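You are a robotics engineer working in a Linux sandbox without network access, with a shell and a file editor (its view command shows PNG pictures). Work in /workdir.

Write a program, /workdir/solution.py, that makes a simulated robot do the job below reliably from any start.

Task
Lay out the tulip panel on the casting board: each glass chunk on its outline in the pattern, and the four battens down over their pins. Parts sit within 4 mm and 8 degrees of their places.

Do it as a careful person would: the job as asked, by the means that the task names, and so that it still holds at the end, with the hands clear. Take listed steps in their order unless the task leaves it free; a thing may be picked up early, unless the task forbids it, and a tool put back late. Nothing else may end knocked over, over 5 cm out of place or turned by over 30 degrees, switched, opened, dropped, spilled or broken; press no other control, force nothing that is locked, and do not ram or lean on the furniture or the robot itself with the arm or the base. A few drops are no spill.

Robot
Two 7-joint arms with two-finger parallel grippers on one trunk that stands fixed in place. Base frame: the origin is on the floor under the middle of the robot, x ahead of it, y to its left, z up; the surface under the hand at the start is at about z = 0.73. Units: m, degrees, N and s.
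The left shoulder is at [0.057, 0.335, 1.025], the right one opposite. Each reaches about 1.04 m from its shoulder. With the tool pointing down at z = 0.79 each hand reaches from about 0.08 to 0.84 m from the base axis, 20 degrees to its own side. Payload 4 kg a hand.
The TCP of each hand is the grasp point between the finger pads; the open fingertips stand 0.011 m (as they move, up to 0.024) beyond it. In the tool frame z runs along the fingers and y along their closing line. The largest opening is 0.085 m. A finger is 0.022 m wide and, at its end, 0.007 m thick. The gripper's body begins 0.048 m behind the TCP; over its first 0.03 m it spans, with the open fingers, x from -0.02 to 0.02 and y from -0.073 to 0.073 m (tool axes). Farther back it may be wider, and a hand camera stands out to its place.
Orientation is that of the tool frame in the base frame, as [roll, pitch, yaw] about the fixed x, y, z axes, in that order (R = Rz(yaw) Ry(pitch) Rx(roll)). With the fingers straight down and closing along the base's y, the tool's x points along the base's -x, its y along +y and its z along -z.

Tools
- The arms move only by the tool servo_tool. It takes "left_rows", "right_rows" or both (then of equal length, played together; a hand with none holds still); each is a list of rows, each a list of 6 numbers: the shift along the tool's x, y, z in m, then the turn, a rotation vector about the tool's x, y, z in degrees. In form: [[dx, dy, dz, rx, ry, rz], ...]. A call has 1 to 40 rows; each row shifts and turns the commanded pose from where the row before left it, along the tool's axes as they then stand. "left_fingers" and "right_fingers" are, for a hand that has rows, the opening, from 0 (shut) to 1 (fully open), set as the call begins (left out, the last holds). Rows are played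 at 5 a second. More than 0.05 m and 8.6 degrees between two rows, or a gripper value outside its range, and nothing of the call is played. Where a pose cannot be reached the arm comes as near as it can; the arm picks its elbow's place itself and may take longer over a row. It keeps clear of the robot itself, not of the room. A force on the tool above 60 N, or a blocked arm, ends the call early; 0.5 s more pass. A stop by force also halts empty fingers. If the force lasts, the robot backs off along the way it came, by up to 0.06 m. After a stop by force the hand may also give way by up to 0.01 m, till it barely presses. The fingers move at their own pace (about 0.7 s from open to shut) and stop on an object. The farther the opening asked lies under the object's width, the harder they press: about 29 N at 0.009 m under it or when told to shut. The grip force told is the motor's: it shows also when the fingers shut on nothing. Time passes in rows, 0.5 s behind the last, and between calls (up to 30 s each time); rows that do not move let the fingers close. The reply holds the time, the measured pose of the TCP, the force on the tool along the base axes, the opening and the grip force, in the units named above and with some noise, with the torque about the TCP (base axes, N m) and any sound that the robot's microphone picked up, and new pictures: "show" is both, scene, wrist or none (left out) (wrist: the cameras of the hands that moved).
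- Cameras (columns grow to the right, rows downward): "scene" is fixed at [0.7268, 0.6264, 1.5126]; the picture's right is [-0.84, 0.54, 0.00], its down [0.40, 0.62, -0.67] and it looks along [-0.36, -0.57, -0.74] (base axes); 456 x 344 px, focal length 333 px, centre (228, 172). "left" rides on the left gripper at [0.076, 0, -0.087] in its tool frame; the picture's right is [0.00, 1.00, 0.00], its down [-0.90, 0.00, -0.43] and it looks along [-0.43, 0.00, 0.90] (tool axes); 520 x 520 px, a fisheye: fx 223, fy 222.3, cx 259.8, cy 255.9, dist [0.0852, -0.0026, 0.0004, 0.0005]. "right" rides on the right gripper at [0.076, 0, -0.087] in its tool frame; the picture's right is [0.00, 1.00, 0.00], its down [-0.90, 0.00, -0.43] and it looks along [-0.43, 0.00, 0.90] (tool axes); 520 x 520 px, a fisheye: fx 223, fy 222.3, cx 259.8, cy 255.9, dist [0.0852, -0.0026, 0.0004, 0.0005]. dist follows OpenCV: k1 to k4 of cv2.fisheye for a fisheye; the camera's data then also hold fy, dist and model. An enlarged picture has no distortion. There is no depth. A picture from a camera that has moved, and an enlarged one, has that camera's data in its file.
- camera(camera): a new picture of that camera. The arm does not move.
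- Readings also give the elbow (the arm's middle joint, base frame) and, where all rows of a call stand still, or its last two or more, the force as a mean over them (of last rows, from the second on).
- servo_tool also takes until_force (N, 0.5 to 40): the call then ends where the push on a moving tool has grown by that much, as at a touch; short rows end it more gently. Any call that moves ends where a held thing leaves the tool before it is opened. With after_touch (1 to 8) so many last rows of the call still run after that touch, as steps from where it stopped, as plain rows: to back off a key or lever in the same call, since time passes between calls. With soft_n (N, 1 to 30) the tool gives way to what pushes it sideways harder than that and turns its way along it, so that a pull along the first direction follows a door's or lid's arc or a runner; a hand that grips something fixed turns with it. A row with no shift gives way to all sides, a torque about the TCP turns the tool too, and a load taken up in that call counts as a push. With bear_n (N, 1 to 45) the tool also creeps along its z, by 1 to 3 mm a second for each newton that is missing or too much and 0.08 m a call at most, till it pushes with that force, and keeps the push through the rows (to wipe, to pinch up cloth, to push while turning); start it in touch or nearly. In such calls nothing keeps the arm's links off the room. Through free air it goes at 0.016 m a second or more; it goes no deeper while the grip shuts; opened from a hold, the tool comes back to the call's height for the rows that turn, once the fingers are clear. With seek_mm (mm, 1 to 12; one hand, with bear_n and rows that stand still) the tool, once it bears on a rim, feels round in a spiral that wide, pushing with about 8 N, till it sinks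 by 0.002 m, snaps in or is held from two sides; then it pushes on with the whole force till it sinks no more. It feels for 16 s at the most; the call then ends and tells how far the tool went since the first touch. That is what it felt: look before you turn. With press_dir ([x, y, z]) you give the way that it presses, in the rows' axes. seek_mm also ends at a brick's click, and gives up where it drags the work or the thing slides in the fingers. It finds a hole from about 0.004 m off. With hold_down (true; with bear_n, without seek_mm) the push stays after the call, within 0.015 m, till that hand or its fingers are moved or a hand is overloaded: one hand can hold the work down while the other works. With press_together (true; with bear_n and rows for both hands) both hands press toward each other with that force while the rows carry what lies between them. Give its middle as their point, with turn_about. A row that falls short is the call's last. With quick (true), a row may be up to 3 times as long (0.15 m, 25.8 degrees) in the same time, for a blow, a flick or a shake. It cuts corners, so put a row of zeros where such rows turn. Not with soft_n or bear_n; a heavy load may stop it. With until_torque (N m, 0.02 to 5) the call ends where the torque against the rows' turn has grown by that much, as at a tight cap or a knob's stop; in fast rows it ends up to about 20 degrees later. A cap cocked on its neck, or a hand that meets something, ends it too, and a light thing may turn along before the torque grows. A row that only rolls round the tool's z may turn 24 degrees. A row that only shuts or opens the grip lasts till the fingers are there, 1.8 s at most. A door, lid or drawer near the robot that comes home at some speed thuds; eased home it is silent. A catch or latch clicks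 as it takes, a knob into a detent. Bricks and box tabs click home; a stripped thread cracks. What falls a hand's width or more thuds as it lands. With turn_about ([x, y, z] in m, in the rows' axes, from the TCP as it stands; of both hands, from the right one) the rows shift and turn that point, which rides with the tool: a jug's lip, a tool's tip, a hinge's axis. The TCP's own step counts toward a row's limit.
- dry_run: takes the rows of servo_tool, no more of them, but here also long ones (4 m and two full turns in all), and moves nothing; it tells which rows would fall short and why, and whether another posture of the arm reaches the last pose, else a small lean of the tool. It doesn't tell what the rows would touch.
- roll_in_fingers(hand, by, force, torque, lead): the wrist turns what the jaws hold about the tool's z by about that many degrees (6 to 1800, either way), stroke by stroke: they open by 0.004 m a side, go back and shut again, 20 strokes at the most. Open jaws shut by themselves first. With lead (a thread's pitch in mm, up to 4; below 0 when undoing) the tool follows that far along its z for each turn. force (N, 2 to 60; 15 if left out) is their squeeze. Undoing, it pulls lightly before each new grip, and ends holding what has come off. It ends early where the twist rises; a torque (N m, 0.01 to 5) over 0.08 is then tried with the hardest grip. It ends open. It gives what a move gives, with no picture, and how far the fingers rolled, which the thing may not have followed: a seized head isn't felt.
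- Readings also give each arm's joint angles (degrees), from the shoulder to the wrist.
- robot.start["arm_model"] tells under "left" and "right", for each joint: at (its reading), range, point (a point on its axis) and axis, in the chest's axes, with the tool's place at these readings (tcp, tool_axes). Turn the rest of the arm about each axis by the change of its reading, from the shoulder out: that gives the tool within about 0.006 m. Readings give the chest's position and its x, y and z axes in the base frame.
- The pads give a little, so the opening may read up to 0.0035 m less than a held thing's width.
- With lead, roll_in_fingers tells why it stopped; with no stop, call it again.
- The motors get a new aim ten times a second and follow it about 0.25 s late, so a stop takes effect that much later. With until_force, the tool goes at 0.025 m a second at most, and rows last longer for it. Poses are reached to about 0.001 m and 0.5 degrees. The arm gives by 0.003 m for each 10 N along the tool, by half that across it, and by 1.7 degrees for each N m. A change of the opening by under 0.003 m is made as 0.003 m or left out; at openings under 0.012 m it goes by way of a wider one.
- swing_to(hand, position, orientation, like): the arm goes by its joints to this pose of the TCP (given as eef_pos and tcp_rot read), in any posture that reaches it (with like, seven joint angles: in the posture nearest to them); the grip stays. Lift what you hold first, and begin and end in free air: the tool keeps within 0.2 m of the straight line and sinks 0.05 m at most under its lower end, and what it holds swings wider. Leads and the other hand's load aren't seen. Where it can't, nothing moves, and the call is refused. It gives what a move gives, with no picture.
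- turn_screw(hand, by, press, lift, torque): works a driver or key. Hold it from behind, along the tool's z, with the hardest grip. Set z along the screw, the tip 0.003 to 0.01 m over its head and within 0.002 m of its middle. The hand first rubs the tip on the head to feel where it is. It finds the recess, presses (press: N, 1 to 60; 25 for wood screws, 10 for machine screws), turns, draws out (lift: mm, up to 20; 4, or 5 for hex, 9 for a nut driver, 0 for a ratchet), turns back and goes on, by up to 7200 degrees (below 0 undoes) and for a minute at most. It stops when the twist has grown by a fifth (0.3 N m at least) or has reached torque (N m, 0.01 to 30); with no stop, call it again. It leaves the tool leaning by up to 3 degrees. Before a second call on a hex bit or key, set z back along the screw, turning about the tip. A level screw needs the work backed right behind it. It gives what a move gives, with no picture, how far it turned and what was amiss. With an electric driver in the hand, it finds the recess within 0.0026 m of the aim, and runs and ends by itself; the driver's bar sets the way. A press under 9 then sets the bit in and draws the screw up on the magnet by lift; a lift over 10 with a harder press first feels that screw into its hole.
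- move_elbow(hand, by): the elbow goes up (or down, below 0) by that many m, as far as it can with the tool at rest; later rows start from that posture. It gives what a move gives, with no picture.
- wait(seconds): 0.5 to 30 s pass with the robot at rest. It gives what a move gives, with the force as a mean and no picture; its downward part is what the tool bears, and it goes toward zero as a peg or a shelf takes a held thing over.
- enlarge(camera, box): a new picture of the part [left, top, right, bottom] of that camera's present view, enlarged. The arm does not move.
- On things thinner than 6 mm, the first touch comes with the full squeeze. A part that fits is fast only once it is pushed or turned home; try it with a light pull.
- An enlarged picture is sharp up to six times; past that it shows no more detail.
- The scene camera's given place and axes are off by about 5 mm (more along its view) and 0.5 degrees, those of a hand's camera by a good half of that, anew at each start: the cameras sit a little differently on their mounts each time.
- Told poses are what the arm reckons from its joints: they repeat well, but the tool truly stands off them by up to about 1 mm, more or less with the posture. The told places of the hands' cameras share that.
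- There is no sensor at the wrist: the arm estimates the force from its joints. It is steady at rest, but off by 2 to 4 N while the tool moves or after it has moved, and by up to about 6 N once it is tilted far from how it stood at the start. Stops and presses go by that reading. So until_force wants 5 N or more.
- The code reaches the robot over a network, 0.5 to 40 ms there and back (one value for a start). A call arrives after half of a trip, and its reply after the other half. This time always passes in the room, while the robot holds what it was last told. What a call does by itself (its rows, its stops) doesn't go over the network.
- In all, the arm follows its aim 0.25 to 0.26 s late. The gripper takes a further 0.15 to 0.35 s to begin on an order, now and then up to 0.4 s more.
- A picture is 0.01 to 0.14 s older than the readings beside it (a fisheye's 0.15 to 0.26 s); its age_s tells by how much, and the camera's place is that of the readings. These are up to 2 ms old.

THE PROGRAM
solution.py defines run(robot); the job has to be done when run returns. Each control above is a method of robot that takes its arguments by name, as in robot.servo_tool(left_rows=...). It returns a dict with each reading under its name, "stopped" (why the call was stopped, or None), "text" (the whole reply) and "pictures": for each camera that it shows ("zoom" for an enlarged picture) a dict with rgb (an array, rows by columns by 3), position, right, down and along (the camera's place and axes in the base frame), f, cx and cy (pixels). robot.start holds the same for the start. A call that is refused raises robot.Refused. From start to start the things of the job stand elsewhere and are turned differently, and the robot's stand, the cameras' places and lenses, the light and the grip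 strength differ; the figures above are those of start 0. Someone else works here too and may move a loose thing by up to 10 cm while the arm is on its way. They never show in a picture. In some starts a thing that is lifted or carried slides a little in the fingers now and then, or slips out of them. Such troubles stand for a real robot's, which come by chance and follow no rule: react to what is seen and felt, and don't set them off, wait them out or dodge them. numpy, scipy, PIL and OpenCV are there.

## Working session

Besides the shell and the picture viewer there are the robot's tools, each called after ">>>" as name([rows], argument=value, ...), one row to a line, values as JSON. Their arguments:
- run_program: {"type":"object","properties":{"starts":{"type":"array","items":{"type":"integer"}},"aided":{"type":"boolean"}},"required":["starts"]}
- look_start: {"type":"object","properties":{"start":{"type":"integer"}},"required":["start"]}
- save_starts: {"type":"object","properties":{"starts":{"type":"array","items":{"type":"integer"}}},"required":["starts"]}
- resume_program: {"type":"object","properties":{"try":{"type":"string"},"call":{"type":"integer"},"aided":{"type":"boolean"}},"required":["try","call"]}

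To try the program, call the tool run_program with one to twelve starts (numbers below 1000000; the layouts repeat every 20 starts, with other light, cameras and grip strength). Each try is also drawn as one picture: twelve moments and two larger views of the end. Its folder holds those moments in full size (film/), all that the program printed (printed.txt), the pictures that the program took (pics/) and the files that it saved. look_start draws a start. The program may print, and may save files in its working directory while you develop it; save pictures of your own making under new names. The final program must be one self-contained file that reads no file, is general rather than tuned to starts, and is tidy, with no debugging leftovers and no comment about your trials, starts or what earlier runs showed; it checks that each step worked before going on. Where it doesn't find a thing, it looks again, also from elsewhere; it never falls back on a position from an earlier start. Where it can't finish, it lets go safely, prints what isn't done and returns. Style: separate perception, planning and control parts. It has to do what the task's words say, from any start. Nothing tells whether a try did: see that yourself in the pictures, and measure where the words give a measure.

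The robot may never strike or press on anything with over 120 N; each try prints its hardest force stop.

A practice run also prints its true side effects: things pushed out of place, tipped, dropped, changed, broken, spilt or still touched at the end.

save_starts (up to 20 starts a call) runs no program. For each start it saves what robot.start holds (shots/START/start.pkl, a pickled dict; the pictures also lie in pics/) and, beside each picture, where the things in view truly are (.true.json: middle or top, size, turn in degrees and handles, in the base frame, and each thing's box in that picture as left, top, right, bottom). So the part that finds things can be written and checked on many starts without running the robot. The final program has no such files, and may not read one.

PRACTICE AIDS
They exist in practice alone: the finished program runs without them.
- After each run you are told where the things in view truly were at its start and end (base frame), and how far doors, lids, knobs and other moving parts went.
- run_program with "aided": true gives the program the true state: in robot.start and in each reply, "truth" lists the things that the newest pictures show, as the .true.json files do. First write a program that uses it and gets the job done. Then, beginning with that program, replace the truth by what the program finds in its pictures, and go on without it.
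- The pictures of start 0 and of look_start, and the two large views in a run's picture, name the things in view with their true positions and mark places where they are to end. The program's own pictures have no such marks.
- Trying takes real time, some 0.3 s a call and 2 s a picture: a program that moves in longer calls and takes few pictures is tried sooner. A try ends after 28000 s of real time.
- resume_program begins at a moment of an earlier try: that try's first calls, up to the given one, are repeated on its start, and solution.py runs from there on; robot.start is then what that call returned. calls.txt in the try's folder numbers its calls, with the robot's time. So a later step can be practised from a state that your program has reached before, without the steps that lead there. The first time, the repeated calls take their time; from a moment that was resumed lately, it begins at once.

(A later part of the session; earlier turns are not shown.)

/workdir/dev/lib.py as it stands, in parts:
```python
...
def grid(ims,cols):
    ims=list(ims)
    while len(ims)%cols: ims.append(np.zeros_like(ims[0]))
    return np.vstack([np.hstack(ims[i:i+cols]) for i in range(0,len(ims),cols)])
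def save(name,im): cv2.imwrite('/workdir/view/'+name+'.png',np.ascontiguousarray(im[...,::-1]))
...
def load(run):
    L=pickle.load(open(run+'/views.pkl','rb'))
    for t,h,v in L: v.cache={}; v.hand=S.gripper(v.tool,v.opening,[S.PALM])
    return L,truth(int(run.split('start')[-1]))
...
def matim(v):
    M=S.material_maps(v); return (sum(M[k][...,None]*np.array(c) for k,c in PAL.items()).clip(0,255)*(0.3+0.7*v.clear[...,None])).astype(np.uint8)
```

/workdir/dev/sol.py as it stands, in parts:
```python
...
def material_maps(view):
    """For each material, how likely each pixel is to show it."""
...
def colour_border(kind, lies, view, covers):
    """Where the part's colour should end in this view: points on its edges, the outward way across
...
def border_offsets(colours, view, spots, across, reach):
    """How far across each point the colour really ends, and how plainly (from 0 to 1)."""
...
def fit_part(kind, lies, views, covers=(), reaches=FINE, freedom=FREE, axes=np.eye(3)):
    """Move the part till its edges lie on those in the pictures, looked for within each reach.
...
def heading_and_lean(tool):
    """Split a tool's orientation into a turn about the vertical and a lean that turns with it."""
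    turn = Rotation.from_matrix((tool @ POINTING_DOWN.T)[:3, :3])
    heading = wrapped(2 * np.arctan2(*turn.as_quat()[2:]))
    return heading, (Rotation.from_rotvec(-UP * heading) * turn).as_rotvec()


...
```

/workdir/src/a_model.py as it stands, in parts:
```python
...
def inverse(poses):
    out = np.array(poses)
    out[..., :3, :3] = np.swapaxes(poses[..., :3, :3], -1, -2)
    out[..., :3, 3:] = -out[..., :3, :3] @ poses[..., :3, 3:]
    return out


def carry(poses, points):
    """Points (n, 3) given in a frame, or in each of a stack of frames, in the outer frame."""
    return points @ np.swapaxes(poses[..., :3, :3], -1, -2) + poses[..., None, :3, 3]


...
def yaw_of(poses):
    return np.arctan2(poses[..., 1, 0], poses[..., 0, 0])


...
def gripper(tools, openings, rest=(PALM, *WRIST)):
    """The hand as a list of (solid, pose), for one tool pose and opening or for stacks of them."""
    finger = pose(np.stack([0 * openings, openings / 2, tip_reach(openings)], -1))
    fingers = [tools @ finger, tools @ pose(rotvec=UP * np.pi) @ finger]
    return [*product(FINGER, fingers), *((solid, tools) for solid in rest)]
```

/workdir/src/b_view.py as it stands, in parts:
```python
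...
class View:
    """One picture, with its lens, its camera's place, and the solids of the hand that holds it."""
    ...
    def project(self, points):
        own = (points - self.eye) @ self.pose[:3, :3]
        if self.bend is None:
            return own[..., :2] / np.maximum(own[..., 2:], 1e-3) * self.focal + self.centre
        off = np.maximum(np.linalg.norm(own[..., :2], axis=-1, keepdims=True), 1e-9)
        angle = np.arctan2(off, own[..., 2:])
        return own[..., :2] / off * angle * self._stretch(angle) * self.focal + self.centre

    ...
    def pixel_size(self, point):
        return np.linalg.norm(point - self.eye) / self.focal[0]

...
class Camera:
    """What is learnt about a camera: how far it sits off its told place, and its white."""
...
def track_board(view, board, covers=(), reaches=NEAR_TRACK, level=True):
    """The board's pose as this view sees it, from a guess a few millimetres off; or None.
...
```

```bash
cd /workdir; ls runs/011_start0; tail -5 runs/011_start0/log.txt; tail -3 runs/011_start0/printed.txt; tail -3 runs/011_start0/calls.txt; head -150 runs/011_start0/log.txt | cut -c1-170
```

```text
calls.txt
film
film.png
log.txt
pics
printed.txt
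solution.py
views
 3340 r2301 c730 LAY yellow chunk 3
 3354 r2316 c735   find yellow chunk v270,271 0.68 at[ 484 -163  761] t3/0 err[ 0.7 -0.2  1.9] y-2
 3358 r2316 c735   one_handed None
 3436 r2316 c735   two_handed None
 3440 r2316 c735   one_handed None
Trying again: the long batten would not go down in its place.
Trying again: the long batten would not go down in its place.
Trying again: the long batten would not go down in its place.
733 2310.7 s enlarge
734 2316.1 s servo_tool
735 2316.1 s enlarge
   32 r  24 c9   calibrated right [0.9 2.1 1.6] [-0.31, -0.07, 0.06] [1.03, 1.01, 0.96] [429.  -69.8 748. ] y-94.19 err[-0.   0.2]
   32 r  24 c9   survey [ 0.4 -0.4  0.7]
   64 r  35 c15    find cream chunk v5,6,7 0.17 at[ 556 -416  729] t176/0 err[ 239.7 -622.5  -22.1] y94
   72 r  35 c15    find brown chunk v5,6,7 0.16 at[ 471 -296  767] t77/0 err[  78.6 -469.9   15.9] y88
   78 r  35 c15    find long batten v5,6,7 1.01 at[ 427 -270  752] t0/0 err[0.3 0.5 0. ] y-0
   82 r  35 c15    find long batten v5,6,7 0.96 at[ 424 -370  752] t0/0 err[-0.3  0.6  0. ] y-0
   85 r  35 c15    find short batten v5,6,7 0.99 at[ 425 -320  752] t0/0 err[0.5 0.5 0. ] y-0
   88 r  35 c15    find short batten v5,6,7 0.98 at[ 436 -440  752] t0/0 err[0.3 0.4 0. ] y-1
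  131 r  86 c24  calibrated left [ 1.3 -3.2  1.6] [-0.27, -0.31, 0.48] [1.06, 1.0, 0.94] [427.3 -70.4 748.1] y-94.23 err[-1.7 -0.4]
  131 r  86 c24  survey [0.4 0.2 0.7]
  159 r 108 c31    find pink chunk v12,13,14 0.86 at[584 386 745] t33/30 err[-0.3 -1.3 -0. ] y-1
  164 r 108 c31    find orange chunk v12,13,14 0.78 at[314 144 751] t0/0 err[-0.8  0.4 -0. ] y-0
  167 r 108 c31    find red chunk v12,13,14 0.80 at[320 274 751] t0/0 err[-1.   0.8  0. ] y-0
  171 r 108 c31    find blue chunk v12,13,14 0.78 at[531 147 751] t0/0 err[-1.  -1.3  0. ] y-1
  173 r 108 c31    find yellow chunk v12,13,14 0.78 at[445 195 751] t0/0 err[-1.5  0.1  0. ] y0
  176 r 108 c31    find cream chunk v12,13,14 0.77 at[320 210 751] t0/0 err[-0.4  0.2 -0. ] y-0
  180 r 108 c31    find green chunk v12,13,14 0.66 at[419 286 751] t0/0 err[ 0.3  0.1 -0. ] y-0
  184 r 108 c31    find teal chunk v12,13,14 0.81 at[523 246 751] t0/0 err[-0.6 -0.8 -0. ] y-1
  187 r 108 c31    find brown chunk v12,13,14 0.59 at[387 170 749] t11/0 err[-2.4 -0.  -2.2] y-1
  191 r 108 c31    find purple chunk v12,13,14 0.77 at[317 384 750] t11/11 err[-0.3 -0.7  1.1] y1
  191 r 108 c31  LAY pink chunk 1
  224 r 145 c35    find pink chunk v15,16 0.89 at[583 386 746] t30/30 err[-0.9 -0.6  0.3] y-1
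  226 r 145 c35    one_handed l lean30 spare7.0 tip[ 1 -4  0] > l lean0 spare7.0 tip[ 1 -4  0]
  233 r 154 c37    confirm pink chunk v17 0.74 moved [ 3.7 -2.7  0. ] at[587 384 746] t30/30 err[ 2.8 -3.3  0.3] y-1 
  237 r 160 c39    took w-0.1 [-0.3  0.1  0.7]
  245 r 165 c42    board v18 [428.2 -70.5 748.5] y-94.26 err[-0.8 -0.5]
  252 r 171 c43    lowered [ 0.2  0.2 -1. ] [ 0.3 -0.   0.2] F [0.7 1.2 7.1] False
  259 r 175 c47    board v19 [427.2 -70.2 747.7] y-94.25 err[-1.8 -0.2]
  260 r 175 c47    confirm pink chunk v19 0.52 moved [-5.  -0.1  0. ] at[467 -28 758] t0/0 err[-2.5 -0.4 -0.8] y-0 home 4.8 0.2
  260 r 175 c47  LAY pink chunk 2
  277 r 189 c52    find pink chunk v20,21 0.85 at[469 -28 759] t0/0 err[ 0.2 -0.3  0. ] y-1
  277 r 189 c52  LAY orange chunk 1
  295 r 206 c57    find orange chunk v22,23 0.80 at[314 143 751] t0/0 err[-0.8  0.   0. ] y-0
  297 r 206 c57    one_handed l lean0 spare7.0 tip[-1 -4 -5] > l lean0 spare7.0 tip[-1 -4 -5]
  304 r 216 c59    confirm orange chunk v24 0.75 moved [-0.1 -0.3  0. ] at[313 143 751] t0/0 err[-0.9 -0.3  0. ] y0 
  309 r 221 c61    took w-0.1 [-0.6  0.1  0.4]
  316 r 225 c64    board v25 [428.8 -70.4 748.3] y-94.14 err[-0.2 -0.4]
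  323 r 231 c65    lowered [-0.1 -0.7 -0.8] [-0.1  0.   0. ] F [2.3 1.3 6.5] False
  329 r 235 c69    board v26 [427.5 -70.5 747.9] y-94.22 err[-1.5 -0.5]
  330 r 235 c69    confirm orange chunk v26 0.57 moved [ 1.3 -0.1  0. ] at[ 466 -119  759] t0/0 err[-1.7 -0.5 -0.4] y0 home 1.5 0.4
  330 r 235 c69  LAY red chunk 1
  340 r 244 c73    find red chunk v27,28 0.88 at[320 273 751] t0/0 err[-0.9 -0.2 -0. ] y-0
  343 r 244 c73    one_handed l lean0 spare7.0 tip[ 0  0 -5] > l lean0 spare1.8 tip[ 0  0 -5]
  348 r 253 c75    confirm red chunk v29 0.77 moved [-0.4 -0.   0. ] at[320 273 751] t0/0 err[-1.3 -0.2 -0. ] y-0 
  353 r 259 c77    took w0.1 [ 0.2 -0.1  0.2]
  362 r 268 c81    swing left
  365 r 270 c83    board v30 [428.  -70.4 747.5] y-93.79 err[-1.  -0.4]
  370 r 275 c84    lowered [ 0.  -0.3  0.6] [-0.1  0.  -0.1] F [-0.1  2.6  6.6] False
  375 r 280 c88    board v31 [427.8 -70.1 747.8] y-94.23 err[-1.2 -0.1]
  375 r 280 c88    confirm red chunk v31 0.66 moved [-0.9  0.2  0. ] at[467 -73 759] t0/0 err[-1.2 -0.5  0.3] y-0 home 1.0 0.1
  375 r 280 c88  LAY blue chunk 1
  387 r 289 c92    find blue chunk v32,33 0.90 at[532 148 751] t0/0 err[-0.6 -0.3 -0. ] y-0
  390 r 289 c92    one_handed l lean0 spare7.0 tip[ 1  0 -5] > l lean0 spare1.7 tip[ 1  0 -5]
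  398 r 298 c94    confirm blue chunk v34 0.79 moved [-1.3 -0.9  0. ] at[530 147 751] t0/0 err[-1.9 -1.1 -0. ] y-0 
  404 r 305 c96    took w-0.0 [ 0.1 -0.2  0.5]
  410 r 308 c99    board v35 [427.4 -70.4 748.4] y-94.11 err[-1.6 -0.4]
  417 r 314 c100   lowered [ 0.2  0.2 -0.7] [ 0.1 -0.1 -0.1] F [1.4 0.  2. ] True
  422 r 317 c104   board v36 [427.  -69.9 748.3] y-94.31 err[-2.   0.1]
  422 r 317 c104   confirm blue chunk v36 0.59 moved [ 0.7 -0.2  0. ] at[485  14 759] t0/0 err[-1.6 -0.6 -0.1] y0 home 1.0 0.3
  422 r 317 c104 LAY yellow chunk 1
  432 r 326 c108   find yellow chunk v37,38 0.68 at[447 195 750] t119/0 err[ 0.5 -0.1 -0.7] y4
  438 r 326 c108   one_handed r lean33 spare6.2 tip[4 4 1] > r lean30 spare2.6 tip[4 4 1]
  450 r 342 c111   confirm yellow chunk v39 0.64 moved [ 1.1 -1.1  0. ] at[448 194 750] t119/0 err[ 1.6 -1.2 -0.7] y4 
  454 r 347 c112   STOP ['take'] stopped in row 17 (right hand): the force on the tool changed by as much as was asked; the commanded pose now lies on the row's line, as 
  455 r 348 c113   TROUBLE take the right hand did not get hold of the yellow chunk
  455 r 348 c113 empty_hands
  455 r 348 c113 LAY yellow chunk 2
  469 r 362 c118   find yellow chunk v40,41 0.73 at[445 195 751] t0/0 err[-1.1  0.1  0. ] y-7
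  470 r 362 c118   one_handed l lean0 spare7.0 tip[ 0 -4 -5] > l lean0 spare3.4 tip[ 0 -4 -5]
  478 r 373 c120   confirm yellow chunk v42 0.66 moved [-0.3 -0.1  0. ] at[445 195 751] t0/0 err[-1.3 -0.   0. ] y0 
  483 r 379 c122   took w0.1 [0.6 0.2 0.4]
  490 r 384 c125   board v43 [428.6 -70.7 748.9] y-94.17 err[-0.4 -0.7]
  495 r 389 c126   lowered [ 0.8 -0.1 -1.3] [ 0.1 -0.  -0.1] F [2.3 1.8 4.7] False
  500 r 394 c130   board v44 [428.1 -70.  748.3] y-94.18 err[-0.9 -0. ]
  500 r 394 c130   confirm yellow chunk v44 0.60 moved [-0.2 -1.2  0. ] at[ 482 -163  758] t0/0 err[-0.9 -0.3 -0.6] y-1 home 1.6 1.6
  500 r 394 c130 LAY cream chunk 1
  512 r 403 c134   find cream chunk v45,46 0.85 at[320 210 751] t0/0 err[-0.4 -0.4 -0. ] y-0
  515 r 403 c134   one_handed l lean0 spare7.0 tip[ 0  0 -5] > l lean0 spare7.0 tip[ 0  0 -5]
  522 r 411 c136   confirm cream chunk v47 0.64 moved [1.  0.4 0. ] at[321 210 751] t0/0 err[ 0.6  0.1 -0. ] y-1 
  527 r 417 c138   took w0.0 [ 1.  -0.3 -0.5]
  535 r 421 c141   board v48 [428.6 -70.8 749.4] y-94.14 err[-0.4 -0.8]
  543 r 427 c142   lowered [ 0.   0.2 -0.6] [ 0.  -0.  -0.1] F [1.9 1.  2. ] True
  548 r 430 c146   board v49 [428.  -70.6 748. ] y-94.20 err[-1.  -0.6]
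  549 r 430 c146   confirm cream chunk v49 0.63 moved [ 0.2 -0.   0. ] at[392 -67 758] t0/0 err[-1.2  0.6 -1.4] y-0 home 1.5 0.1
  549 r 430 c146 LAY green chunk 1
  570 r 445 c150   find green chunk v50,51 0.77 at[417 285 751] t0/0 err[-0.8 -0.4 -0. ] y-0
  572 r 445 c150   one_handed l lean0 spare7.0 tip[ 0  0 -5] > l lean0 spare5.1 tip[ 0  0 -5]
  580 r 454 c152   confirm green chunk v52 0.86 moved [-1.  -0.1  0. ] at[416 285 751] t0/0 err[-1.7 -0.5 -0. ] y0 
  586 r 460 c154   took w0.2 [ 0.1 -0.1 -1.2]
  598 r 468 c157   board v53 [427.3 -70.7 748.1] y-94.19 err[-1.7 -0.7]
  605 r 473 c158   lowered [ 0.1 -0.2  1.1] [ 0.  -0.2  0.4] F [2.1 2.2 1. ] True
  610 r 477 c162   board v54 [427.6 -70.5 748.4] y-94.26 err[-1.4 -0.5]
  610 r 477 c162   confirm green chunk v54 0.75 moved [-1.  -1.9  0. ] at[410 -15 759] t0/0 err[0.2 0.5 0.3] y1 home 2.2 1.0
  610 r 477 c162 LAY teal chunk 1
  623 r 485 c166   find teal chunk v55,56 0.84 at[523 247 752] t1/0 err[-0.7 -0.3  1.1] y-1
  625 r 485 c166   one_handed l lean1 spare7.0 tip[ 0  0 -5] > l lean0 spare5.8 tip[ 0  0 -5]
  634 r 494 c168   confirm teal chunk v57 0.80 moved [-0.8  0.2  0. ] at[522 247 752] t1/0 err[-1.4 -0.1  1.1] y-1 
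  642 r 500 c170   took w-0.0 [ 0.3 -0.  -1. ]
  650 r 504 c173   board v58 [428.5 -70.7 747.7] y-94.20 err[-0.5 -0.7]
  658 r 510 c174   lowered [ 0.3 -0.3  2.4] [-0.4 -0.1 -0.2] F [1.7 2.  1.7] True
  663 r 514 c178   board v59 [428.2 -70.4 748.3] y-94.23 err[-0.8 -0.4]
  663 r 514 c178   confirm teal chunk v59 0.60 moved [-0.1 -0.6  0. ] at[ 406 -125  760] t0/0 err[-1.8  1.5  0.6] y-1 home 1.1 0.3
  663 r 514 c178 LAY brown chunk 1
  675 r 522 c182   find brown chunk v60,61 0.70 at[389 169 751] t0/0 err[-0.6 -0.7 -0. ] y-0
  677 r 522 c182   one_handed l lean0 spare7.0 tip[ 0  0 -5] > l lean0 spare3.8 tip[ 0  0 -5]
  683 r 531 c184   confirm brown chunk v62 0.57 moved [-0.6 -0.3  0. ] at[388 169 751] t0/0 err[-1.2 -1.  -0. ] y0 
  687 r 536 c186   took w-0.3 [-0.   0.7  0.3]
  697 r 543 c189   NO board v63 [428.2 -70.4 748.3] y-94.23 err[-0.8 -0.4]
  727 r 555 c193 FOUND board [426.8 -70.2 748.3] y-94.14 err[-2.2 -0.2]
  741 r 567 c195   NO board v66 [426.8 -70.2 748.3] y-94.14 err[-2.2 -0.2]
  769 r 579 c199 FOUND board [427.  -70.  748.2] y-94.13 err[-2.  0.]
  782 r 590 c201   NO board v69 [427.  -70.  748.2] y-94.13 err[-2.  0.]
  809 r 603 c205 FOUND board [425.7 -69.2 747.9] y-94.76 err[-3.3  0.8]
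  822 r 614 c207   NO board v72 [425.7 -69.2 747.9] y-94.76 err[-3.3  0.8]
  851 r 626 c211 FOUND board [427.4 -69.6 749.2] y-94.29 err[-1.6  0.4]
  851 r 626 c211   TROUBLE put_home the brown chunk would not go down in its place
  851 r 626 c211 empty_hands
  851 r 626 c211 put_aside
  866 r 640 c213   lowered [-0.  -0.5 -0.3] [-0.1 -0.1 -0.1] F [2.1 1.6 1.2] True
  867 r 641 c214 LAY brown chunk 2
  878 r 651 c219   find brown chunk v75,76 0.59 at[314 143 751] t0/0 err[-0.9 -0.3 -0. ] y-0
  879 r 651 c219   one_handed l lean0 spare7.0 tip[ 0  0 -5] > l lean0 spare3.8 tip[ 0  0 -5]
  887 r 662 c221   confirm brown chunk v77 0.45 moved [-1.   0.1  0. ] at[313 143 751] t0/0 err[-1.9 -0.2 -0. ] y-0 
  892 r 668 c223   took w-0.3 [-0.1 -0.7 -0.5]
  901 r 674 c226   board v78 [426.3 -70.6 748.6] y-94.30 err[-2.7 -0.6]
  907 r 680 c227   lowered [ 0.3 -0.2  0.5] [-0.  -0.1 -0.2] F [2.4 0.9 1.6] True
  911 r 684 c231   board v79 [426.8 -70.8 748.2] y-94.17 err[-2.2 -0.8]
  912 r 684 c231   confirm brown chunk v79 0.48 moved [-0.5 -1.3  0. ] at[365   1 759] t0/0 err[-1.1 -0.6 -0.4] y-0 home 1.6 0.3
  912 r 684 c231 LAY purple chunk 1
  924 r 693 c235   find purple chunk v80,81 0.79 at[317 385 749] t10/11 err[-0.8 -0.3 -0.4] y-0
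  927 r 693 c235   one_handed l lean10 spare7.0 tip[ 5  1 -5] > l lean0 spare3.5 tip[ 5  1 -5]
  933 r 702 c237   confirm purple chunk v82 0.68 moved [-0.8  0.4  0. ] at[316 385 749] t10/11 err[-1.5  0.1 -0.4] y-1 
  939 r 708 c239   took w0.2 [0.1 0.2 0.3]
  947 r 714 c242   board v83 [428.  -72.2 749.6] y-94.24 err[-1.  -2.2]
  952 r 719 c243   lowered [ 0.2  0.7 -1.6] [-0.1 -0.2  0. ] F [1.7 2.3 1.3] True
  957 r 723 c247   board v84 [427.5 -70.4 747.9] y-94.24 err[-1.5 -0.4]
  957 r 723 c247   confirm purple chunk v84 0.76 moved [ 0.2 -2.2  0. ] at[ 358 -138  757] t0/0 err[-1.1 -1.1 -1.7] y-1 home 2.3 0.6
  957 r 723 c247 inspect
  969 r 737 c252   board v85 [429.4 -70.3 748.3] y-94.20 err[ 0.4 -0.3]
  969 r 737 c252   board v86 [428.2 -70.  748.4] y-94.31 err[-0.8 -0. ]
  970 r 737 c252   confirm pink chunk v85,86 0.68 moved [-1.1 -0.6  0. ] at[469 -29 760] t0/0 err[1.1 0.2 0.6] y0 home 3.3 0.5
  970 r 737 c252   confirm orange chunk v85,86 0.65 moved [ 1.  -2.7  0. ] at[ 468 -121  759] t0/0 err[-0.  -0.9  0.1] y-0 home 4.2 1.0
  970 r 737 c252   confirm red chunk v85,86 0.79 moved [1.1 0.  0. ] at[469 -73 760] t0/0 err[ 0.3 -0.5  0.9] y-1 home 0.6 0.2
  970 r 737 c252   confirm blue chunk v85,86 0.81 moved [ 1.1 -0.   0. ] at[487  14 759] t0/0 err[ 0.7 -0.8 -0. ] y-0 home 2.1 0.3
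  970 r 737 c252   confirm yellow chunk v85,86 0.76 moved [ 0.6 -0.2  0. ] at[ 483 -164  758] t0/0 err[-0.3 -0.6 -0.6] y1 home 2.1 0.2
  970 r 737 c252   confirm cream chunk v85,86 0.73 moved [ 0.9 -0.3  0. ] at[393 -67 758] t0/0 err[-0.   1.  -1.1] y-0 home 1.8 0.1
  970 r 737 c252   confirm green chunk v85,86 0.83 moved [-0.4 -0.8  0. ] at[411 -15 759] t0/0 err[0.6 0.2 0.3] y0 home 3.2 0.6
  970 r 737 c252   confirm teal chunk v85,86 0.81 moved [ 1.  -0.8  0. ] at[ 407 -125  760] t0/0 err[-0.9  1.1  0.7] y-0 home 2.3 0.1
  970 r 737 c252   confirm brown chunk v85,86 0.61 moved [-0.4  0.1  0. ] at[366   2 759] t0/0 err[ 0.2  0.4 -0.2] y-0 home 1.6 0.0
  970 r 737 c252   confirm purple chunk v85,86 0.72 moved [0.3 0.5 0. ] at[ 359 -137  758] t0/0 err[-0.1 -0.2 -1.2] y-1 home 2.1 0.9
```

```bash
cd /workdir; sed -n '151,260p' runs/011_start0/log.txt | cut -c6-150 | grep -v "two_handed None\|one_handed None\|empty_hands"; grep STOP runs/011_start*/log.txt | cut -c1-330 | head
```

```text
 r 737 c252 LAY pink chunk 3
 r 752 c256   find pink chunk v87,88 0.85 at[469 -28 759] t0/0 err[ 0.9  0.3 -0. ] y-1
 r 752 c256   TROUBLE lay no way was found to move the pink chunk
 r 752 c256 LAY orange chunk 2
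 r 789 c260   find orange chunk v89,90 0.73 at[ 467 -121  759] t0/0 err[-1.  -0.2  0. ] y-0
 r 789 c260   one_handed r lean0 spare2.2 tip[-1 -4 -5] > r lean0 spare1.7 tip[-1 -4 -5]
 r 796 c262   confirm orange chunk v91 0.74 moved [ 0.7 -0.2  0. ] at[ 468 -121  759] t0/0 err[-0.3 -0.4  0. ] y-0 home 3.7 1.0
 r 801 c264   took w-0.1 [-0.1 -0.2  0.3]
 r 803 c267   board v92 [429.4 -70.6 748.1] y-94.20 err[ 0.4 -0.6]
 r 809 c268   lowered [-0.3  0.1 -0.4] [0.  0.4 0.3] F [0.2 0.4 1.9] True
 r 813 c272   board v93 [429.1 -70.  747.8] y-94.23 err[0.1 0. ]
 r 813 c272   confirm orange chunk v93 0.71 moved [ 0.5 -0.6  0. ] at[ 467 -118  759] t0/0 err[-0.2  0.5 -0.3] y0 home 0.4 0.6
 r 813 c272 LAY green chunk 2
 r 820 c276   find green chunk v94,95 0.77 at[411 -15 759] t0/0 err[1.6 0.7 0. ] y0
 r 820 c276   one_handed r lean0 spare4.7 tip[-9  4 -5] > r lean0 spare4.9 tip[-9  4 -5]
 r 831 c278   confirm green chunk v96 0.81 moved [-1.6 -0.1  0. ] at[410 -15 759] t0/0 err[-0.   0.6  0. ] y0 home 3.7 0.6
 r 837 c280   took w0.2 [-0.3 -0.2 -0.5]
 r 839 c283   board v97 [428.2 -69.4 747.9] y-94.17 err[-0.8  0.6]
 r 845 c284   lowered [-0.  -0.1  0.5] [ 0.   0.1 -0. ] F [0.6 0.8 3. ] True
 r 849 c288   board v98 [428.5 -69.8 747.9] y-94.19 err[-0.5  0.2]
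 r 849 c288   confirm green chunk v98 0.70 moved [-0.3 -0.   0. ] at[411 -12 759] t0/0 err[-0.3  0.1 -0. ] y-0 home 0.4 0.2
 r 849 c288 LAY pink chunk 4
 r 856 c292   find pink chunk v99,100 0.81 at[470 -29 759] t0/0 err[ 1.4  0.2 -0. ] y-1
 r 856 c292   TROUBLE lay no way was found to move the pink chunk
 r 856 c292 LAY pink chunk 5
 r 892 c296   find pink chunk v101,102 0.84 at[469 -28 759] t0/0 err[ 0.9  0.4 -0. ] y-1
 r 892 c296   TROUBLE lay no way was found to move the pink chunk
 r 892 c296 LAY pink chunk 6
 r 929 c300   find pink chunk v103,104 0.85 at[469 -28 759] t0/0 err[ 0.7  0.7 -0. ] y-0
 r 929 c300   TROUBLE lay no way was found to move the pink chunk
 r 929 c300 LAY pink chunk 7
 r 965 c304   find pink chunk v105,106 0.84 at[469 -28 759] t0/0 err[ 1.   0.6 -0. ] y-1
 r 965 c304   TROUBLE lay no way was found to move the pink chunk
 r 965 c304 inspect
 r1008 c308   board v107 [429.  -69.7 748.3] y-94.30 err[0.  0.3]
 r1008 c308   board v108 [429.4 -70.  748.2] y-94.10 err[ 0.4 -0. ]
 r1008 c308   confirm pink chunk v107,108 0.65 moved [-0.2 -0.3  0. ] at[470 -29 759] t0/0 err[1.7 0.2 0.3] y-0 home 3.7 1.1
 r1008 c308   confirm orange chunk v107,108 0.68 moved [ 0.8 -0.6  0. ] at[ 468 -119  759] t0/0 err[ 1.  -0.1  0.1] y-0 home 1.4 0.1
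 r1008 c308   confirm red chunk v107,108 0.74 moved [-0.4  2.   0. ] at[470 -71 760] t0/0 err[ 1.1 -0.4  0.7] y-1 home 2.0 1.5
 r1008 c308   confirm blue chunk v107,108 0.80 moved [-0.6 -0.   0. ] at[487  14 759] t0/0 err[ 0.9 -0.6 -0.2] y0 home 1.4 0.3
 r1008 c308   confirm yellow chunk v107,108 0.75 moved [-1.4 -0.2  0. ] at[ 483 -164  758] t0/0 err[-0.3 -0.6 -0.7] y0 home 1.8 0.7
 r1008 c308   confirm cream chunk v107,108 0.69 moved [-1.2  0.4  0. ] at[393 -67 758] t0/0 err[-0.1  1.2 -1.2] y-0 home 1.5 0.4
 r1008 c308   confirm green chunk v107,108 0.82 moved [-0.5 -0.   0. ] at[412 -13 759] t0/0 err[-0.  -0.1  0.3] y-1 home 0.9 0.5
 r1008 c308   confirm teal chunk v107,108 0.82 moved [-0.9  0.2  0. ] at[ 408 -125  759] t0/0 err[-0.5  1.2  0.5] y-0 home 1.8 0.0
 r1008 c308   confirm brown chunk v107,108 0.59 moved [-0.2  0.4  0. ] at[367   2 759] t0/0 err[ 0.8  0.6 -0.4] y-0 home 1.4 0.4
 r1008 c308   confirm purple chunk v107,108 0.65 moved [-0.5  0.5  0. ] at[ 360 -137  758] t0/0 err[ 0.7  0.1 -1.4] y-1 home 1.7 0.7
 r1008 c308 LAY short batten 1
 r1018 c312   find short batten v109,110 0.50 at[ 424 -320  752] t77/0 err[-0.6  1.   0.2] y-0
 r1018 c312   two_handed r lean13 spare5.6 tip[26 -3  0] > l lean0 spare5.1 tip[-26   0  -4]
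 r1044 c314   confirm short batten v111 0.40 moved [-0.1 -1.3  0. ] at[ 424 -321  752] t77/0 err[-0.7 -0.3  0.2] y0 
 r1052 c318   TROUBLE take the right hand did not get hold of the short batten
 r1052 c318 LAY short batten 2
 r1061 c322   find short batten v112,113 0.86 at[ 426 -319  752] t0/0 err[1.1 0.  0. ] y-1
 r1061 c322   one_handed r lean0 spare7.0 tip[ 0  0 -4] > r lean0 spare3.2 tip[ 0  0 -4]
 r1068 c324   confirm short batten v114 0.71 moved [-0.9 -0.4  0. ] at[ 425 -319  752] t0/0 err[ 0.2 -0.4  0. ] y-0 
 r1074 c326   took w0.0 [-0.1  0.3  0.3]
 r1077 c329   board v115 [428.9 -70.2 748.9] y-94.25 err[-0.1 -0.2]
 r1082 c330   lowered [ 0.7 -0.2 -1.1] [0.  0.1 0.1] F [0.  0.7 7.5] False
 r1086 c334   board v116 [429.5 -70.2 748.5] y-94.20 err[ 0.5 -0.2]
 r1086 c334   confirm short batten v116 1.02 moved [-0.5  0.4  0. ] at[ 421 -192  760] t0/0 err[-0.3  0.3 -0.4] y-0 home 0.9 0.0
 r1086 c334 LAY short batten 1
 r1096 c338   find short batten v117,118 0.97 at[ 437 -440  752] t0/0 err[ 1.  -0.1  0. ] y-1
 r1096 c338   one_handed r lean0 spare7.0 tip[26  0 -4] > r lean0 spare5.1 tip[26  0 -4]
 r1103 c340   confirm short batten v119 0.85 moved [-0.3 -0.4  0. ] at[ 437 -441  752] t0/0 err[ 0.6 -0.5  0. ] y-1 
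 r1108 c342   took w0.0 [-0.   0.4  0.4]
 r1113 c345   NO board v120 [429.5 -70.2 748.5] y-94.20 err[ 0.5 -0.2]
 r1124 c349 FOUND board [428.9 -69.1 748.1] y-94.17 err[-0.1  0.9]
 r1133 c351   board v123 [428.1 -69.8 748. ] y-94.20 err[-0.9  0.2]
 r1139 c352   lowered [ 0.3 -0.1 -0.2] [0.2 0.2 0. ] F [ 0.2 -0.4  7.2] False
 r1144 c356   board v124 [428.6 -69.6 749.2] y-94.22 err[-0.4  0.4]
 r1144 c356   confirm short batten v124 1.01 moved [0.2 0.1 0. ] at[438  52 761] t0/0 err[0.9 0.1 1.2] y-0 home 0.4 0.2
 r1144 c356 LAY long batten 1
 r1153 c360   find long batten v125,126 0.87 at[ 427 -271  752] t0/0 err[0.  0.1 0. ] y-0
 r1153 c360   one_handed r lean0 spare7.0 tip[27  0 -4] > r lean0 spare6.2 tip[27  0 -4]
 r1164 c362   confirm long batten v127 0.91 moved [0.1 0.4 0. ] at[ 427 -271  752] t0/0 err[0.2 0.4 0. ] y-0 
 r1170 c364   took w0.0 [-0.2 -0.   0.3]
 r1179 c367   board v128 [431.7 -69.8 748.6] y-94.33 err[2.7 0.2]
 r1183 c368   lowered [ 0.4  0.8 15. ] [-0.  -0.5  0. ] F [-0.3  1.   1.2] True
 r1185 c371   board v129 [431.1 -69.3 748.9] y-94.36 err[2.1 0.7]
 r1191 c372   lowered [-0.9 -0.3  5.8] [ 0.1  0.2 -0. ] F [1.4 0.2 2.1] True
 r1193 c375   board v130 [432.5 -69.4 748.9] y-94.42 err[3.5 0.6]
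 r1197 c376   lowered [-0.1  0.6 14.1] [-0.  -0.4 -0.1] F [0.2 0.6 1.4] True
 r1199 c379   board v131 [431.3 -69.1 749.1] y-94.27 err[2.3 0.9]
runs/011_start0/log.txt:  454 r 347 c112   STOP ['take'] stopped in row 17 (right hand): the force on the tool changed by as much as was asked; the commanded pose now lies on the row's line, as far along as the tool got
runs/011_start1/log.txt: 3270 r2427 c757   STOP ['take'] stopped in row 19 (left hand): the force on the tool changed by as much as was asked; the commanded pose now lies on the row's line, as far along as the tool got
```

```bash
cd /workdir; cat >> dev/lib.py <<'EOF'
BYNAME={k.name:k for k in S.CHUNKS+S.BATTENS}
def rec(run,n):
    """view n of a logged run, with its record"""
    import os
    d=pickle.load(open((run if '/' in run else glob.glob('/workdir/runs/'+run+'*')[0])+f'/views/{n:03}.pkl','rb'))
    v=S.View.__new__(S.View); v.__dict__.update(d['view']); v.rgb=cv2.imdecode(v.rgb,-1); v.camera=S.Camera(**v.camera); v.cache={}
    v.hand=S.gripper(d['tool'],d['width'],[S.PALM]); v.d=d
    v.covers=[(BYNAME[n].solid,P) for n,P in d['parts'] if P is not None]
    v.load=[(BYNAME[d['load'][0]].solid,d['tool']@S.inverse(d['load'][1]))] if d['load'] else []
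    return v
def others(v,name): return [(BYNAME[n].solid,P) for n,P in v.d['parts'] if P is not None and n!=name]
def part_of(v,name): return [P for n,P in v.d['parts'] if n==name][0]
EOF
cat > dev/t1.py <<'EOF'
from lib import *
R='011_start0'
for n in (19,26,31,36,44,49,54,85,86):
    v=rec(R,n); B=S.track_board(v,v.d['board'],v.covers); out=[]
    for nm in ('blue','pink','red','orange'):
        k=BYNAME[nm+' chunk']; H=B@k.places[0]
        P=part_of(v,k.name)
        if P is None or np.linalg.norm(P[:3,3]-H[:3,3])>0.02: continue
        P=S.fit_part(k,S.fit_part(k,H,[v],others(v,k.name),S.FINE,S.LEVEL),[v],others(v,k.name),S.FINE,S.LEVEL); e=S.inverse(H)@P
        out.append(f'{nm} {(e[:2,3]*1000).round(1)} {np.degrees(S.yaw_of(e)):.1f}')
    print(n,round(np.degrees(S.heading_and_lean(v.d['tool'])[0]-S.yaw_of(B))),' | '.join(out))
save('a',grid([rec(R,n).rgb for n in (31,63,120,128)],2))
EOF
cd dev; python t1.py
```

```text
19 270 pink [ 0.1 -4.5] -0.2
26 270 pink [ 0.2 -3.6] -0.3 | orange [0.8 1.5] 0.4
31 90 pink [-2.8 -3.1] 2.2 | red [ 0.2 -0.6] -0.1 | orange [3.2 1.6] -0.9
36 270 blue [-0.1  1.2] 0.3 | pink [ 0.6 -3.9] -1.0 | red [ 0.  -0.1] 0.7 | orange [2.8 2.2] -0.2
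44 0 blue [0. 0.] -0.0 | pink [ 2.3 -3. ] -6.9 | red [ 0.  -0.4] 0.3 | orange [2.9 2. ] -1.7
49 90 blue [0.2 0.8] 0.9 | pink [ 0.2 -3.3] -0.5 | red [ 0.1 -1. ] -0.2 | orange [3.3 1.2] -1.2
54 -21 blue [-0.6  1.5] -1.3 | pink [ 0.  -4.2] -1.1 | red [-0.4 -0.1] 0.0 | orange [5.1 2.5] -1.0
85 270 blue [-0.3  1. ] -0.1 | pink [ 0.2 -5.7] -0.3 | red [-0.  -0.9] -0.3 | orange [3.1 0.5] -1.8
86 90 blue [0.6 1.4] 0.9 | pink [ 0.2 -2.1] -0.7 | red [0.1 0.1] -0.1 | orange [3.5 2.3] -0.8
```

View /workdir/view/a.png

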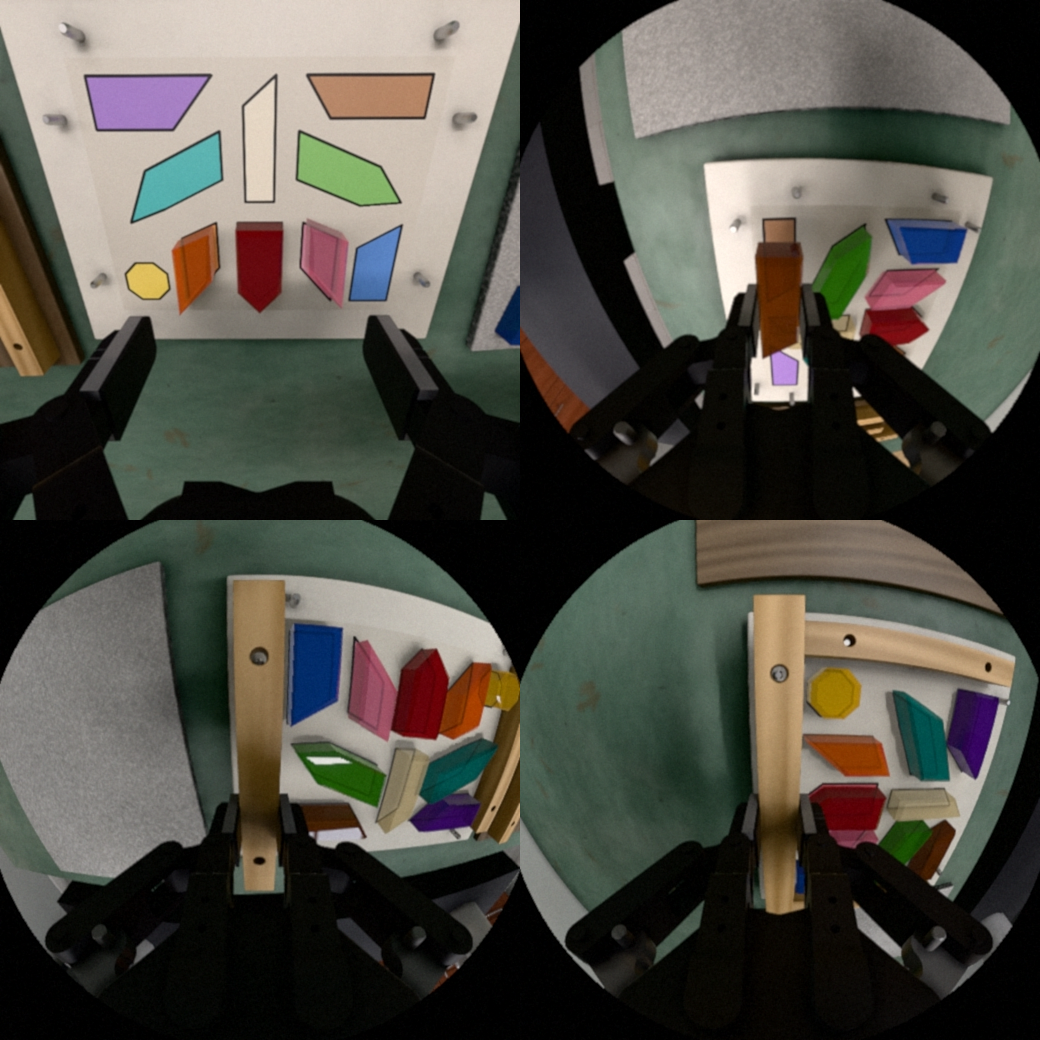

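```bash
cd /workdir; sed -n '80,88p' runs/011_start0/calls.txt; cat > solution.py <<'EOF'
import sys,pickle,time
sys.path.insert(0,'/workdir/dev')
import numpy as np
import sol as S
def things(r):
    T=r['truth']
    if isinstance(T,dict): T=[t for v in T.values() for t in v]
    return {t['name'][:4]:t for t in T}
def run(robot):
    def show(tag):
        r=robot.camera(camera='left'); T=things(r)
        print(tag,r['left_grip_width'],r['left_eef_pos'],r['left_ft_force'],[(n,T[n]['centre'][:2],T[n]['yaw']) for n in ('pink','red ','oran') if n in T])
    show('lowered')
    for op in (0.0340,0.0355):
        r=robot.servo_tool(left_rows=[[0]*6],left_fingers=op/0.0853); print(r['left_grip_width'],r['time']); show(op)
    r=robot.servo_tool(left_rows=[[0,0,-0.015,0,0,0]]*3); show('up')
EOF
```

```text
80 267.1 s servo_tool
81 268.1 s swing_to
82 269.7 s servo_tool
83 269.7 s camera
84 275.2 s servo_tool
85 277.1 s servo_tool
86 278.2 s servo_tool
87 279.9 s servo_tool
88 279.9 s enlarge
```

>>> resume_program(try="011_start0", call=84, aided=true)

```text
start 0: the program crashed; ended at 275 s after 1 calls; force stops 0; side effects: slab red is still touched; picture: runs/012_start0/film.png
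truly, at the start (base frame, m): casting board middle [0.429, -0.07, 0.747], turned -94.0 degrees; long batten middle [0.427, -0.271, 0.752], turned 178.0 degrees; long batten middle [0.424, -0.371, 0.752], turned 178.0 degrees; short batten middle [0.425, -0.321, 0.752], turned 178.0 degrees; short batten middle [0.436, -0.44, 0.752], turned -3.0 degrees; red glass chunk middle [0.317, 0.274, 0.751], turned 83.0 degrees; pink glass chunk middle [0.587, 0.384, 0.746], turned -127.0 degrees; orange glass chunk middle [0.318, 0.145, 0.751], turned -79.0 degrees; cream glass chunk middle [0.317, 0.21, 0.751], turned -96.0 degrees; green glass chunk middle [0.416, 0.28, 0.751], turned 37.0 degrees; teal glass chunk middle [0.527, 0.245, 0.751], turned -34.0 degrees; yellow glass chunk middle [0.446, 0.195, 0.751], turned -83.0 degrees; blue glass chunk middle [0.528, 0.148, 0.751], turned -98.0 degrees; brown glass chunk middle [0.389, 0.174, 0.751], turned 90.0 degrees; purple glass chunk middle [0.321, 0.39, 0.748], turned -116.0 degrees; felt board middle [0.422, 0.243, 0.735], turned -89.0 degrees
truly, at the end (base frame, m): casting board middle [0.429, -0.07, 0.747], turned -94.0 degrees; long batten middle [0.427, -0.271, 0.752], turned 178.0 degrees; long batten middle [0.424, -0.371, 0.752], turned 178.0 degrees; short batten middle [0.425, -0.321, 0.752], turned 178.0 degrees; short batten middle [0.436, -0.44, 0.752], turned -3.0 degrees; red glass chunk middle [0.473, -0.073, 0.759], turned -94.0 degrees; pink glass chunk middle [0.473, -0.029, 0.759], turned -94.0 degrees; orange glass chunk middle [0.472, -0.118, 0.759], turned -94.0 degrees; cream glass chunk middle [0.317, 0.21, 0.751], turned -96.0 degrees; green glass chunk middle [0.416, 0.28, 0.751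], turned 37.0 degrees; teal glass chunk middle [0.527, 0.245, 0.751], turned -34.0 degrees; yellow glass chunk middle [0.446, 0.195, 0.751], turned -83.0 degrees; blue glass chunk middle [0.528, 0.148, 0.751], turned -98.0 degrees; brown glass chunk middle [0.389, 0.174, 0.751], turned 90.0 degrees; purple glass chunk middle [0.321, 0.39, 0.748], turned -116.0 degrees; batten board middle [0.424, -0.346, 0.735], turned -92.0 degrees
Traceback (most recent call last):
  File "solution.py", line 13, in run
    show('lowered')
    ~~~~^^^^^^^^^^^
  File "solution.py", line 12, in show
    print(tag,r['left_grip_width'],r['left_eef_pos'],r['left_ft_force'],[(n,T[n]['centre'][:2],T[n]['yaw']) for n in ('pink','red ','oran') if n in T])
              ~^^^^^^^^^^^^^^^^^^^
KeyError: 'left_grip_width'
```

```bash
cd /workdir; sed -i "s/print(tag,r\['left_grip_width'\],r\['left_eef_pos'\],r\['left_ft_force'\],/print(tag,/" solution.py; grep -n "print(tag" solution.py
```

```text
12:        print(tag,[(n,T[n]['centre'][:2],T[n]['yaw']) for n in ('pink','red ','oran') if n in T])
```

>>> resume_program(try="011_start0", call=84, aided=true)

```text
start 0: the program ran to its end; ended at 279 s after 7 calls; force stops 0; side effects: none; picture: runs/013_start0/film.png
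truly, at the start (base frame, m): casting board middle [0.429, -0.07, 0.747], turned -94.0 degrees; long batten middle [0.427, -0.271, 0.752], turned 178.0 degrees; long batten middle [0.424, -0.371, 0.752], turned 178.0 degrees; short batten middle [0.425, -0.321, 0.752], turned 178.0 degrees; short batten middle [0.436, -0.44, 0.752], turned -3.0 degrees; red glass chunk middle [0.317, 0.274, 0.751], turned 83.0 degrees; pink glass chunk middle [0.587, 0.384, 0.746], turned -127.0 degrees; orange glass chunk middle [0.318, 0.145, 0.751], turned -79.0 degrees; cream glass chunk middle [0.317, 0.21, 0.751], turned -96.0 degrees; green glass chunk middle [0.416, 0.28, 0.751], turned 37.0 degrees; teal glass chunk middle [0.527, 0.245, 0.751], turned -34.0 degrees; yellow glass chunk middle [0.446, 0.195, 0.751], turned -83.0 degrees; blue glass chunk middle [0.528, 0.148, 0.751], turned -98.0 degrees; brown glass chunk middle [0.389, 0.174, 0.751], turned 90.0 degrees; purple glass chunk middle [0.321, 0.39, 0.748], turned -116.0 degrees; felt board middle [0.422, 0.243, 0.735], turned -89.0 degrees
truly, at the end (base frame, m): casting board middle [0.429, -0.07, 0.747], turned -94.0 degrees; long batten middle [0.427, -0.271, 0.752], turned 178.0 degrees; long batten middle [0.424, -0.371, 0.752], turned 178.0 degrees; short batten middle [0.425, -0.321, 0.752], turned 178.0 degrees; short batten middle [0.436, -0.44, 0.752], turned -3.0 degrees; red glass chunk middle [0.473, -0.073, 0.759], turned -94.0 degrees; pink glass chunk middle [0.473, -0.026, 0.759], turned -92.0 degrees; orange glass chunk middle [0.472, -0.12, 0.759], turned -95.0 degrees; cream glass chunk middle [0.317, 0.21, 0.751], turned -96.0 degrees; green glass chunk middle [0.416, 0.28, 0.751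], turned 37.0 degrees; teal glass chunk middle [0.527, 0.245, 0.751], turned -34.0 degrees; yellow glass chunk middle [0.446, 0.195, 0.751], turned -83.0 degrees; blue glass chunk middle [0.528, 0.148, 0.751], turned -98.0 degrees; brown glass chunk middle [0.389, 0.174, 0.751], turned 90.0 degrees; purple glass chunk middle [0.321, 0.39, 0.748], turned -116.0 degrees; batten board middle [0.424, -0.346, 0.735], turned -92.0 degrees
lowered [('pink', [0.473, -0.029], -94.0), ('red ', [0.473, -0.073], -94.0), ('oran', [0.472, -0.118], -94.0)]
0.0343 276.9
0.034 [('pink', [0.473, -0.026], -92.0), ('red ', [0.473, -0.073], -94.0), ('oran', [0.472, -0.12], -95.0)]
0.0343 277.7
0.0355 [('pink', [0.473, -0.026], -92.0), ('red ', [0.473, -0.073], -94.0), ('oran', [0.472, -0.12], -95.0)]
up [('pink', [0.473, -0.026], -92.0), ('red ', [0.473, -0.073], -94.0), ('oran', [0.472, -0.12], -95.0)]
```

```bash
cd /workdir; cat > solution.py <<'EOF'
import sys,pickle,time
import numpy as np
def things(r):
    T=r['truth']
    if isinstance(T,dict): T=[t for v in T.values() for t in v]
    return {t['name'][:4]:t for t in T}
def run(robot):
    def show(tag):
        r=robot.camera(camera='left'); T=things(r)
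        print(tag,[(T[n]['centre'][1],T[n]['yaw']) for n in ('pink','red ','oran') if n in T])
    def op(o,rows=[[0]*6]):
        r=robot.servo_tool(left_rows=rows,left_fingers=o/0.0853); return r['left_grip_width'],r['left_gripper_force'],r['time']
    for o in (0.023,0.030,0.0335): print(op(o),end=' '); show(o)
    for k in range(3):
        op(0); print([op(0.0355,[[0,0,-0.0002*(-1)**j,0,0,0]]) for j in range(3)])
    show('end')
EOF
```

```text
(no output)
```

>>> resume_program(try="011_start0", call=84, aided=true)

```text
start 0: the program ran to its end; ended at 290 s after 19 calls; force stops 0; side effects: none; picture: runs/014_start0/film.png
truly, at the start (base frame, m): casting board middle [0.429, -0.07, 0.747], turned -94.0 degrees; long batten middle [0.427, -0.271, 0.752], turned 178.0 degrees; long batten middle [0.424, -0.371, 0.752], turned 178.0 degrees; short batten middle [0.425, -0.321, 0.752], turned 178.0 degrees; short batten middle [0.436, -0.44, 0.752], turned -3.0 degrees; red glass chunk middle [0.317, 0.274, 0.751], turned 83.0 degrees; pink glass chunk middle [0.587, 0.384, 0.746], turned -127.0 degrees; orange glass chunk middle [0.318, 0.145, 0.751], turned -79.0 degrees; cream glass chunk middle [0.317, 0.21, 0.751], turned -96.0 degrees; green glass chunk middle [0.416, 0.28, 0.751], turned 37.0 degrees; teal glass chunk middle [0.527, 0.245, 0.751], turned -34.0 degrees; yellow glass chunk middle [0.446, 0.195, 0.751], turned -83.0 degrees; blue glass chunk middle [0.528, 0.148, 0.751], turned -98.0 degrees; brown glass chunk middle [0.389, 0.174, 0.751], turned 90.0 degrees; purple glass chunk middle [0.321, 0.39, 0.748], turned -116.0 degrees; felt board middle [0.422, 0.243, 0.735], turned -89.0 degrees
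truly, at the end (base frame, m): casting board middle [0.429, -0.07, 0.747], turned -94.0 degrees; long batten middle [0.427, -0.271, 0.752], turned 178.0 degrees; long batten middle [0.424, -0.371, 0.752], turned 178.0 degrees; short batten middle [0.425, -0.321, 0.752], turned 178.0 degrees; short batten middle [0.436, -0.44, 0.752], turned -3.0 degrees; red glass chunk middle [0.473, -0.073, 0.759], turned -94.0 degrees; pink glass chunk middle [0.473, -0.025, 0.759], turned -93.0 degrees; orange glass chunk middle [0.472, -0.121, 0.759], turned -95.0 degrees; cream glass chunk middle [0.317, 0.21, 0.751], turned -96.0 degrees; green glass chunk middle [0.416, 0.28, 0.751], turned 37.0 degrees; teal glass chunk middle [0.527, 0.245, 0.751], turned -34.0 degrees; yellow glass chunk middle [0.446, 0.195, 0.751], turned -83.0 degrees; blue glass chunk middle [0.528, 0.148, 0.751], turned -98.0 degrees; brown glass chunk middle [0.389, 0.174, 0.751], turned 90.0 degrees; purple glass chunk middle [0.321, 0.39, 0.748], turned -116.0 degrees; batten board middle [0.424, -0.346, 0.735], turned -92.0 degrees
(0.0321, 28.9, 276.4) 0.023 [(-0.029, -94.0), (-0.073, -94.0), (-0.118, -94.0)]
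(0.0321, 17.5, 277.6) 0.03 [(-0.029, -94.0), (-0.073, -94.0), (-0.118, -94.0)]
(0.0335, 0.2, 278.9) 0.0335 [(-0.026, -92.0), (-0.073, -94.0), (-0.121, -95.0)]
[(0.0351, 0.0, 281.2), (0.0351, 0.0, 281.9), (0.0351, 0.0, 282.6)]
[(0.0351, 0.0, 285.1), (0.0351, 0.1, 285.8), (0.0351, 0.1, 286.5)]
[(0.0351, 0.1, 288.9), (0.0351, 0.1, 289.7), (0.0351, 0.0, 290.4)]
end [(-0.025, -93.0), (-0.073, -94.0), (-0.121, -95.0)]
```

```bash
cd /workdir; cat >> dev/lib.py <<'EOF'
def crop(v,k,P,half=0.05,size=340,extra=(),mat=False,marks=True):
    c=v.project(P[None,:3,3])[0]; r=half/v.pixel_size(P[:3,3]); s=size/(2*r)
    M=np.array([[s,0,size/2-0.5-s*c[0]],[0,s,size/2-0.5-s*c[1]]])
    im=cv2.warpAffine(matim(v) if mat else np.clip((v.rgb/255.)**0.8*255*1.1,0,255).astype(np.uint8),M,(size,size),flags=cv2.INTER_CUBIC)
    f=lambda X:tuple(np.round((M@np.r_[v.project(X[None])[0],1])*16).astype(int))
    if marks:
        for X in S.carry(P,k.solid.corners): cv2.circle(im,f(X),24,(255,255,255),-1,cv2.LINE_AA,4)
        spots,across,sure,_=S.colour_border(k,P,v,())
        if len(spots):
            off,plain=S.border_offsets(S.material_maps(v)[k.colour],v,spots,across,0.003)
            for X,a,o,p,su in zip(spots,across,off,plain,sure):
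                if su*p>0.1: cv2.line(im,f(X),f(X+a*o),(0,255,255),1,cv2.LINE_AA,4); cv2.circle(im,f(X),14,(0,0,0),-1,cv2.LINE_AA,4)
    return im
EOF
cat > dev/t1.py <<'EOF'
from lib import *
R='011_start0'; ims=[]
for nm,ns,ref in (('pink',(15,16,17),17),('pink',(19,20,21),22),('green',(50,51,52),52)):
    k=BYNAME[nm+' chunk']; P=part_of(rec(R,ref),k.name)
    ims+=[crop(rec(R,n),k,P) for n in ns]
save('a',grid(ims,3))
EOF
cd dev; python t1.py
```

```text
(no output)
```

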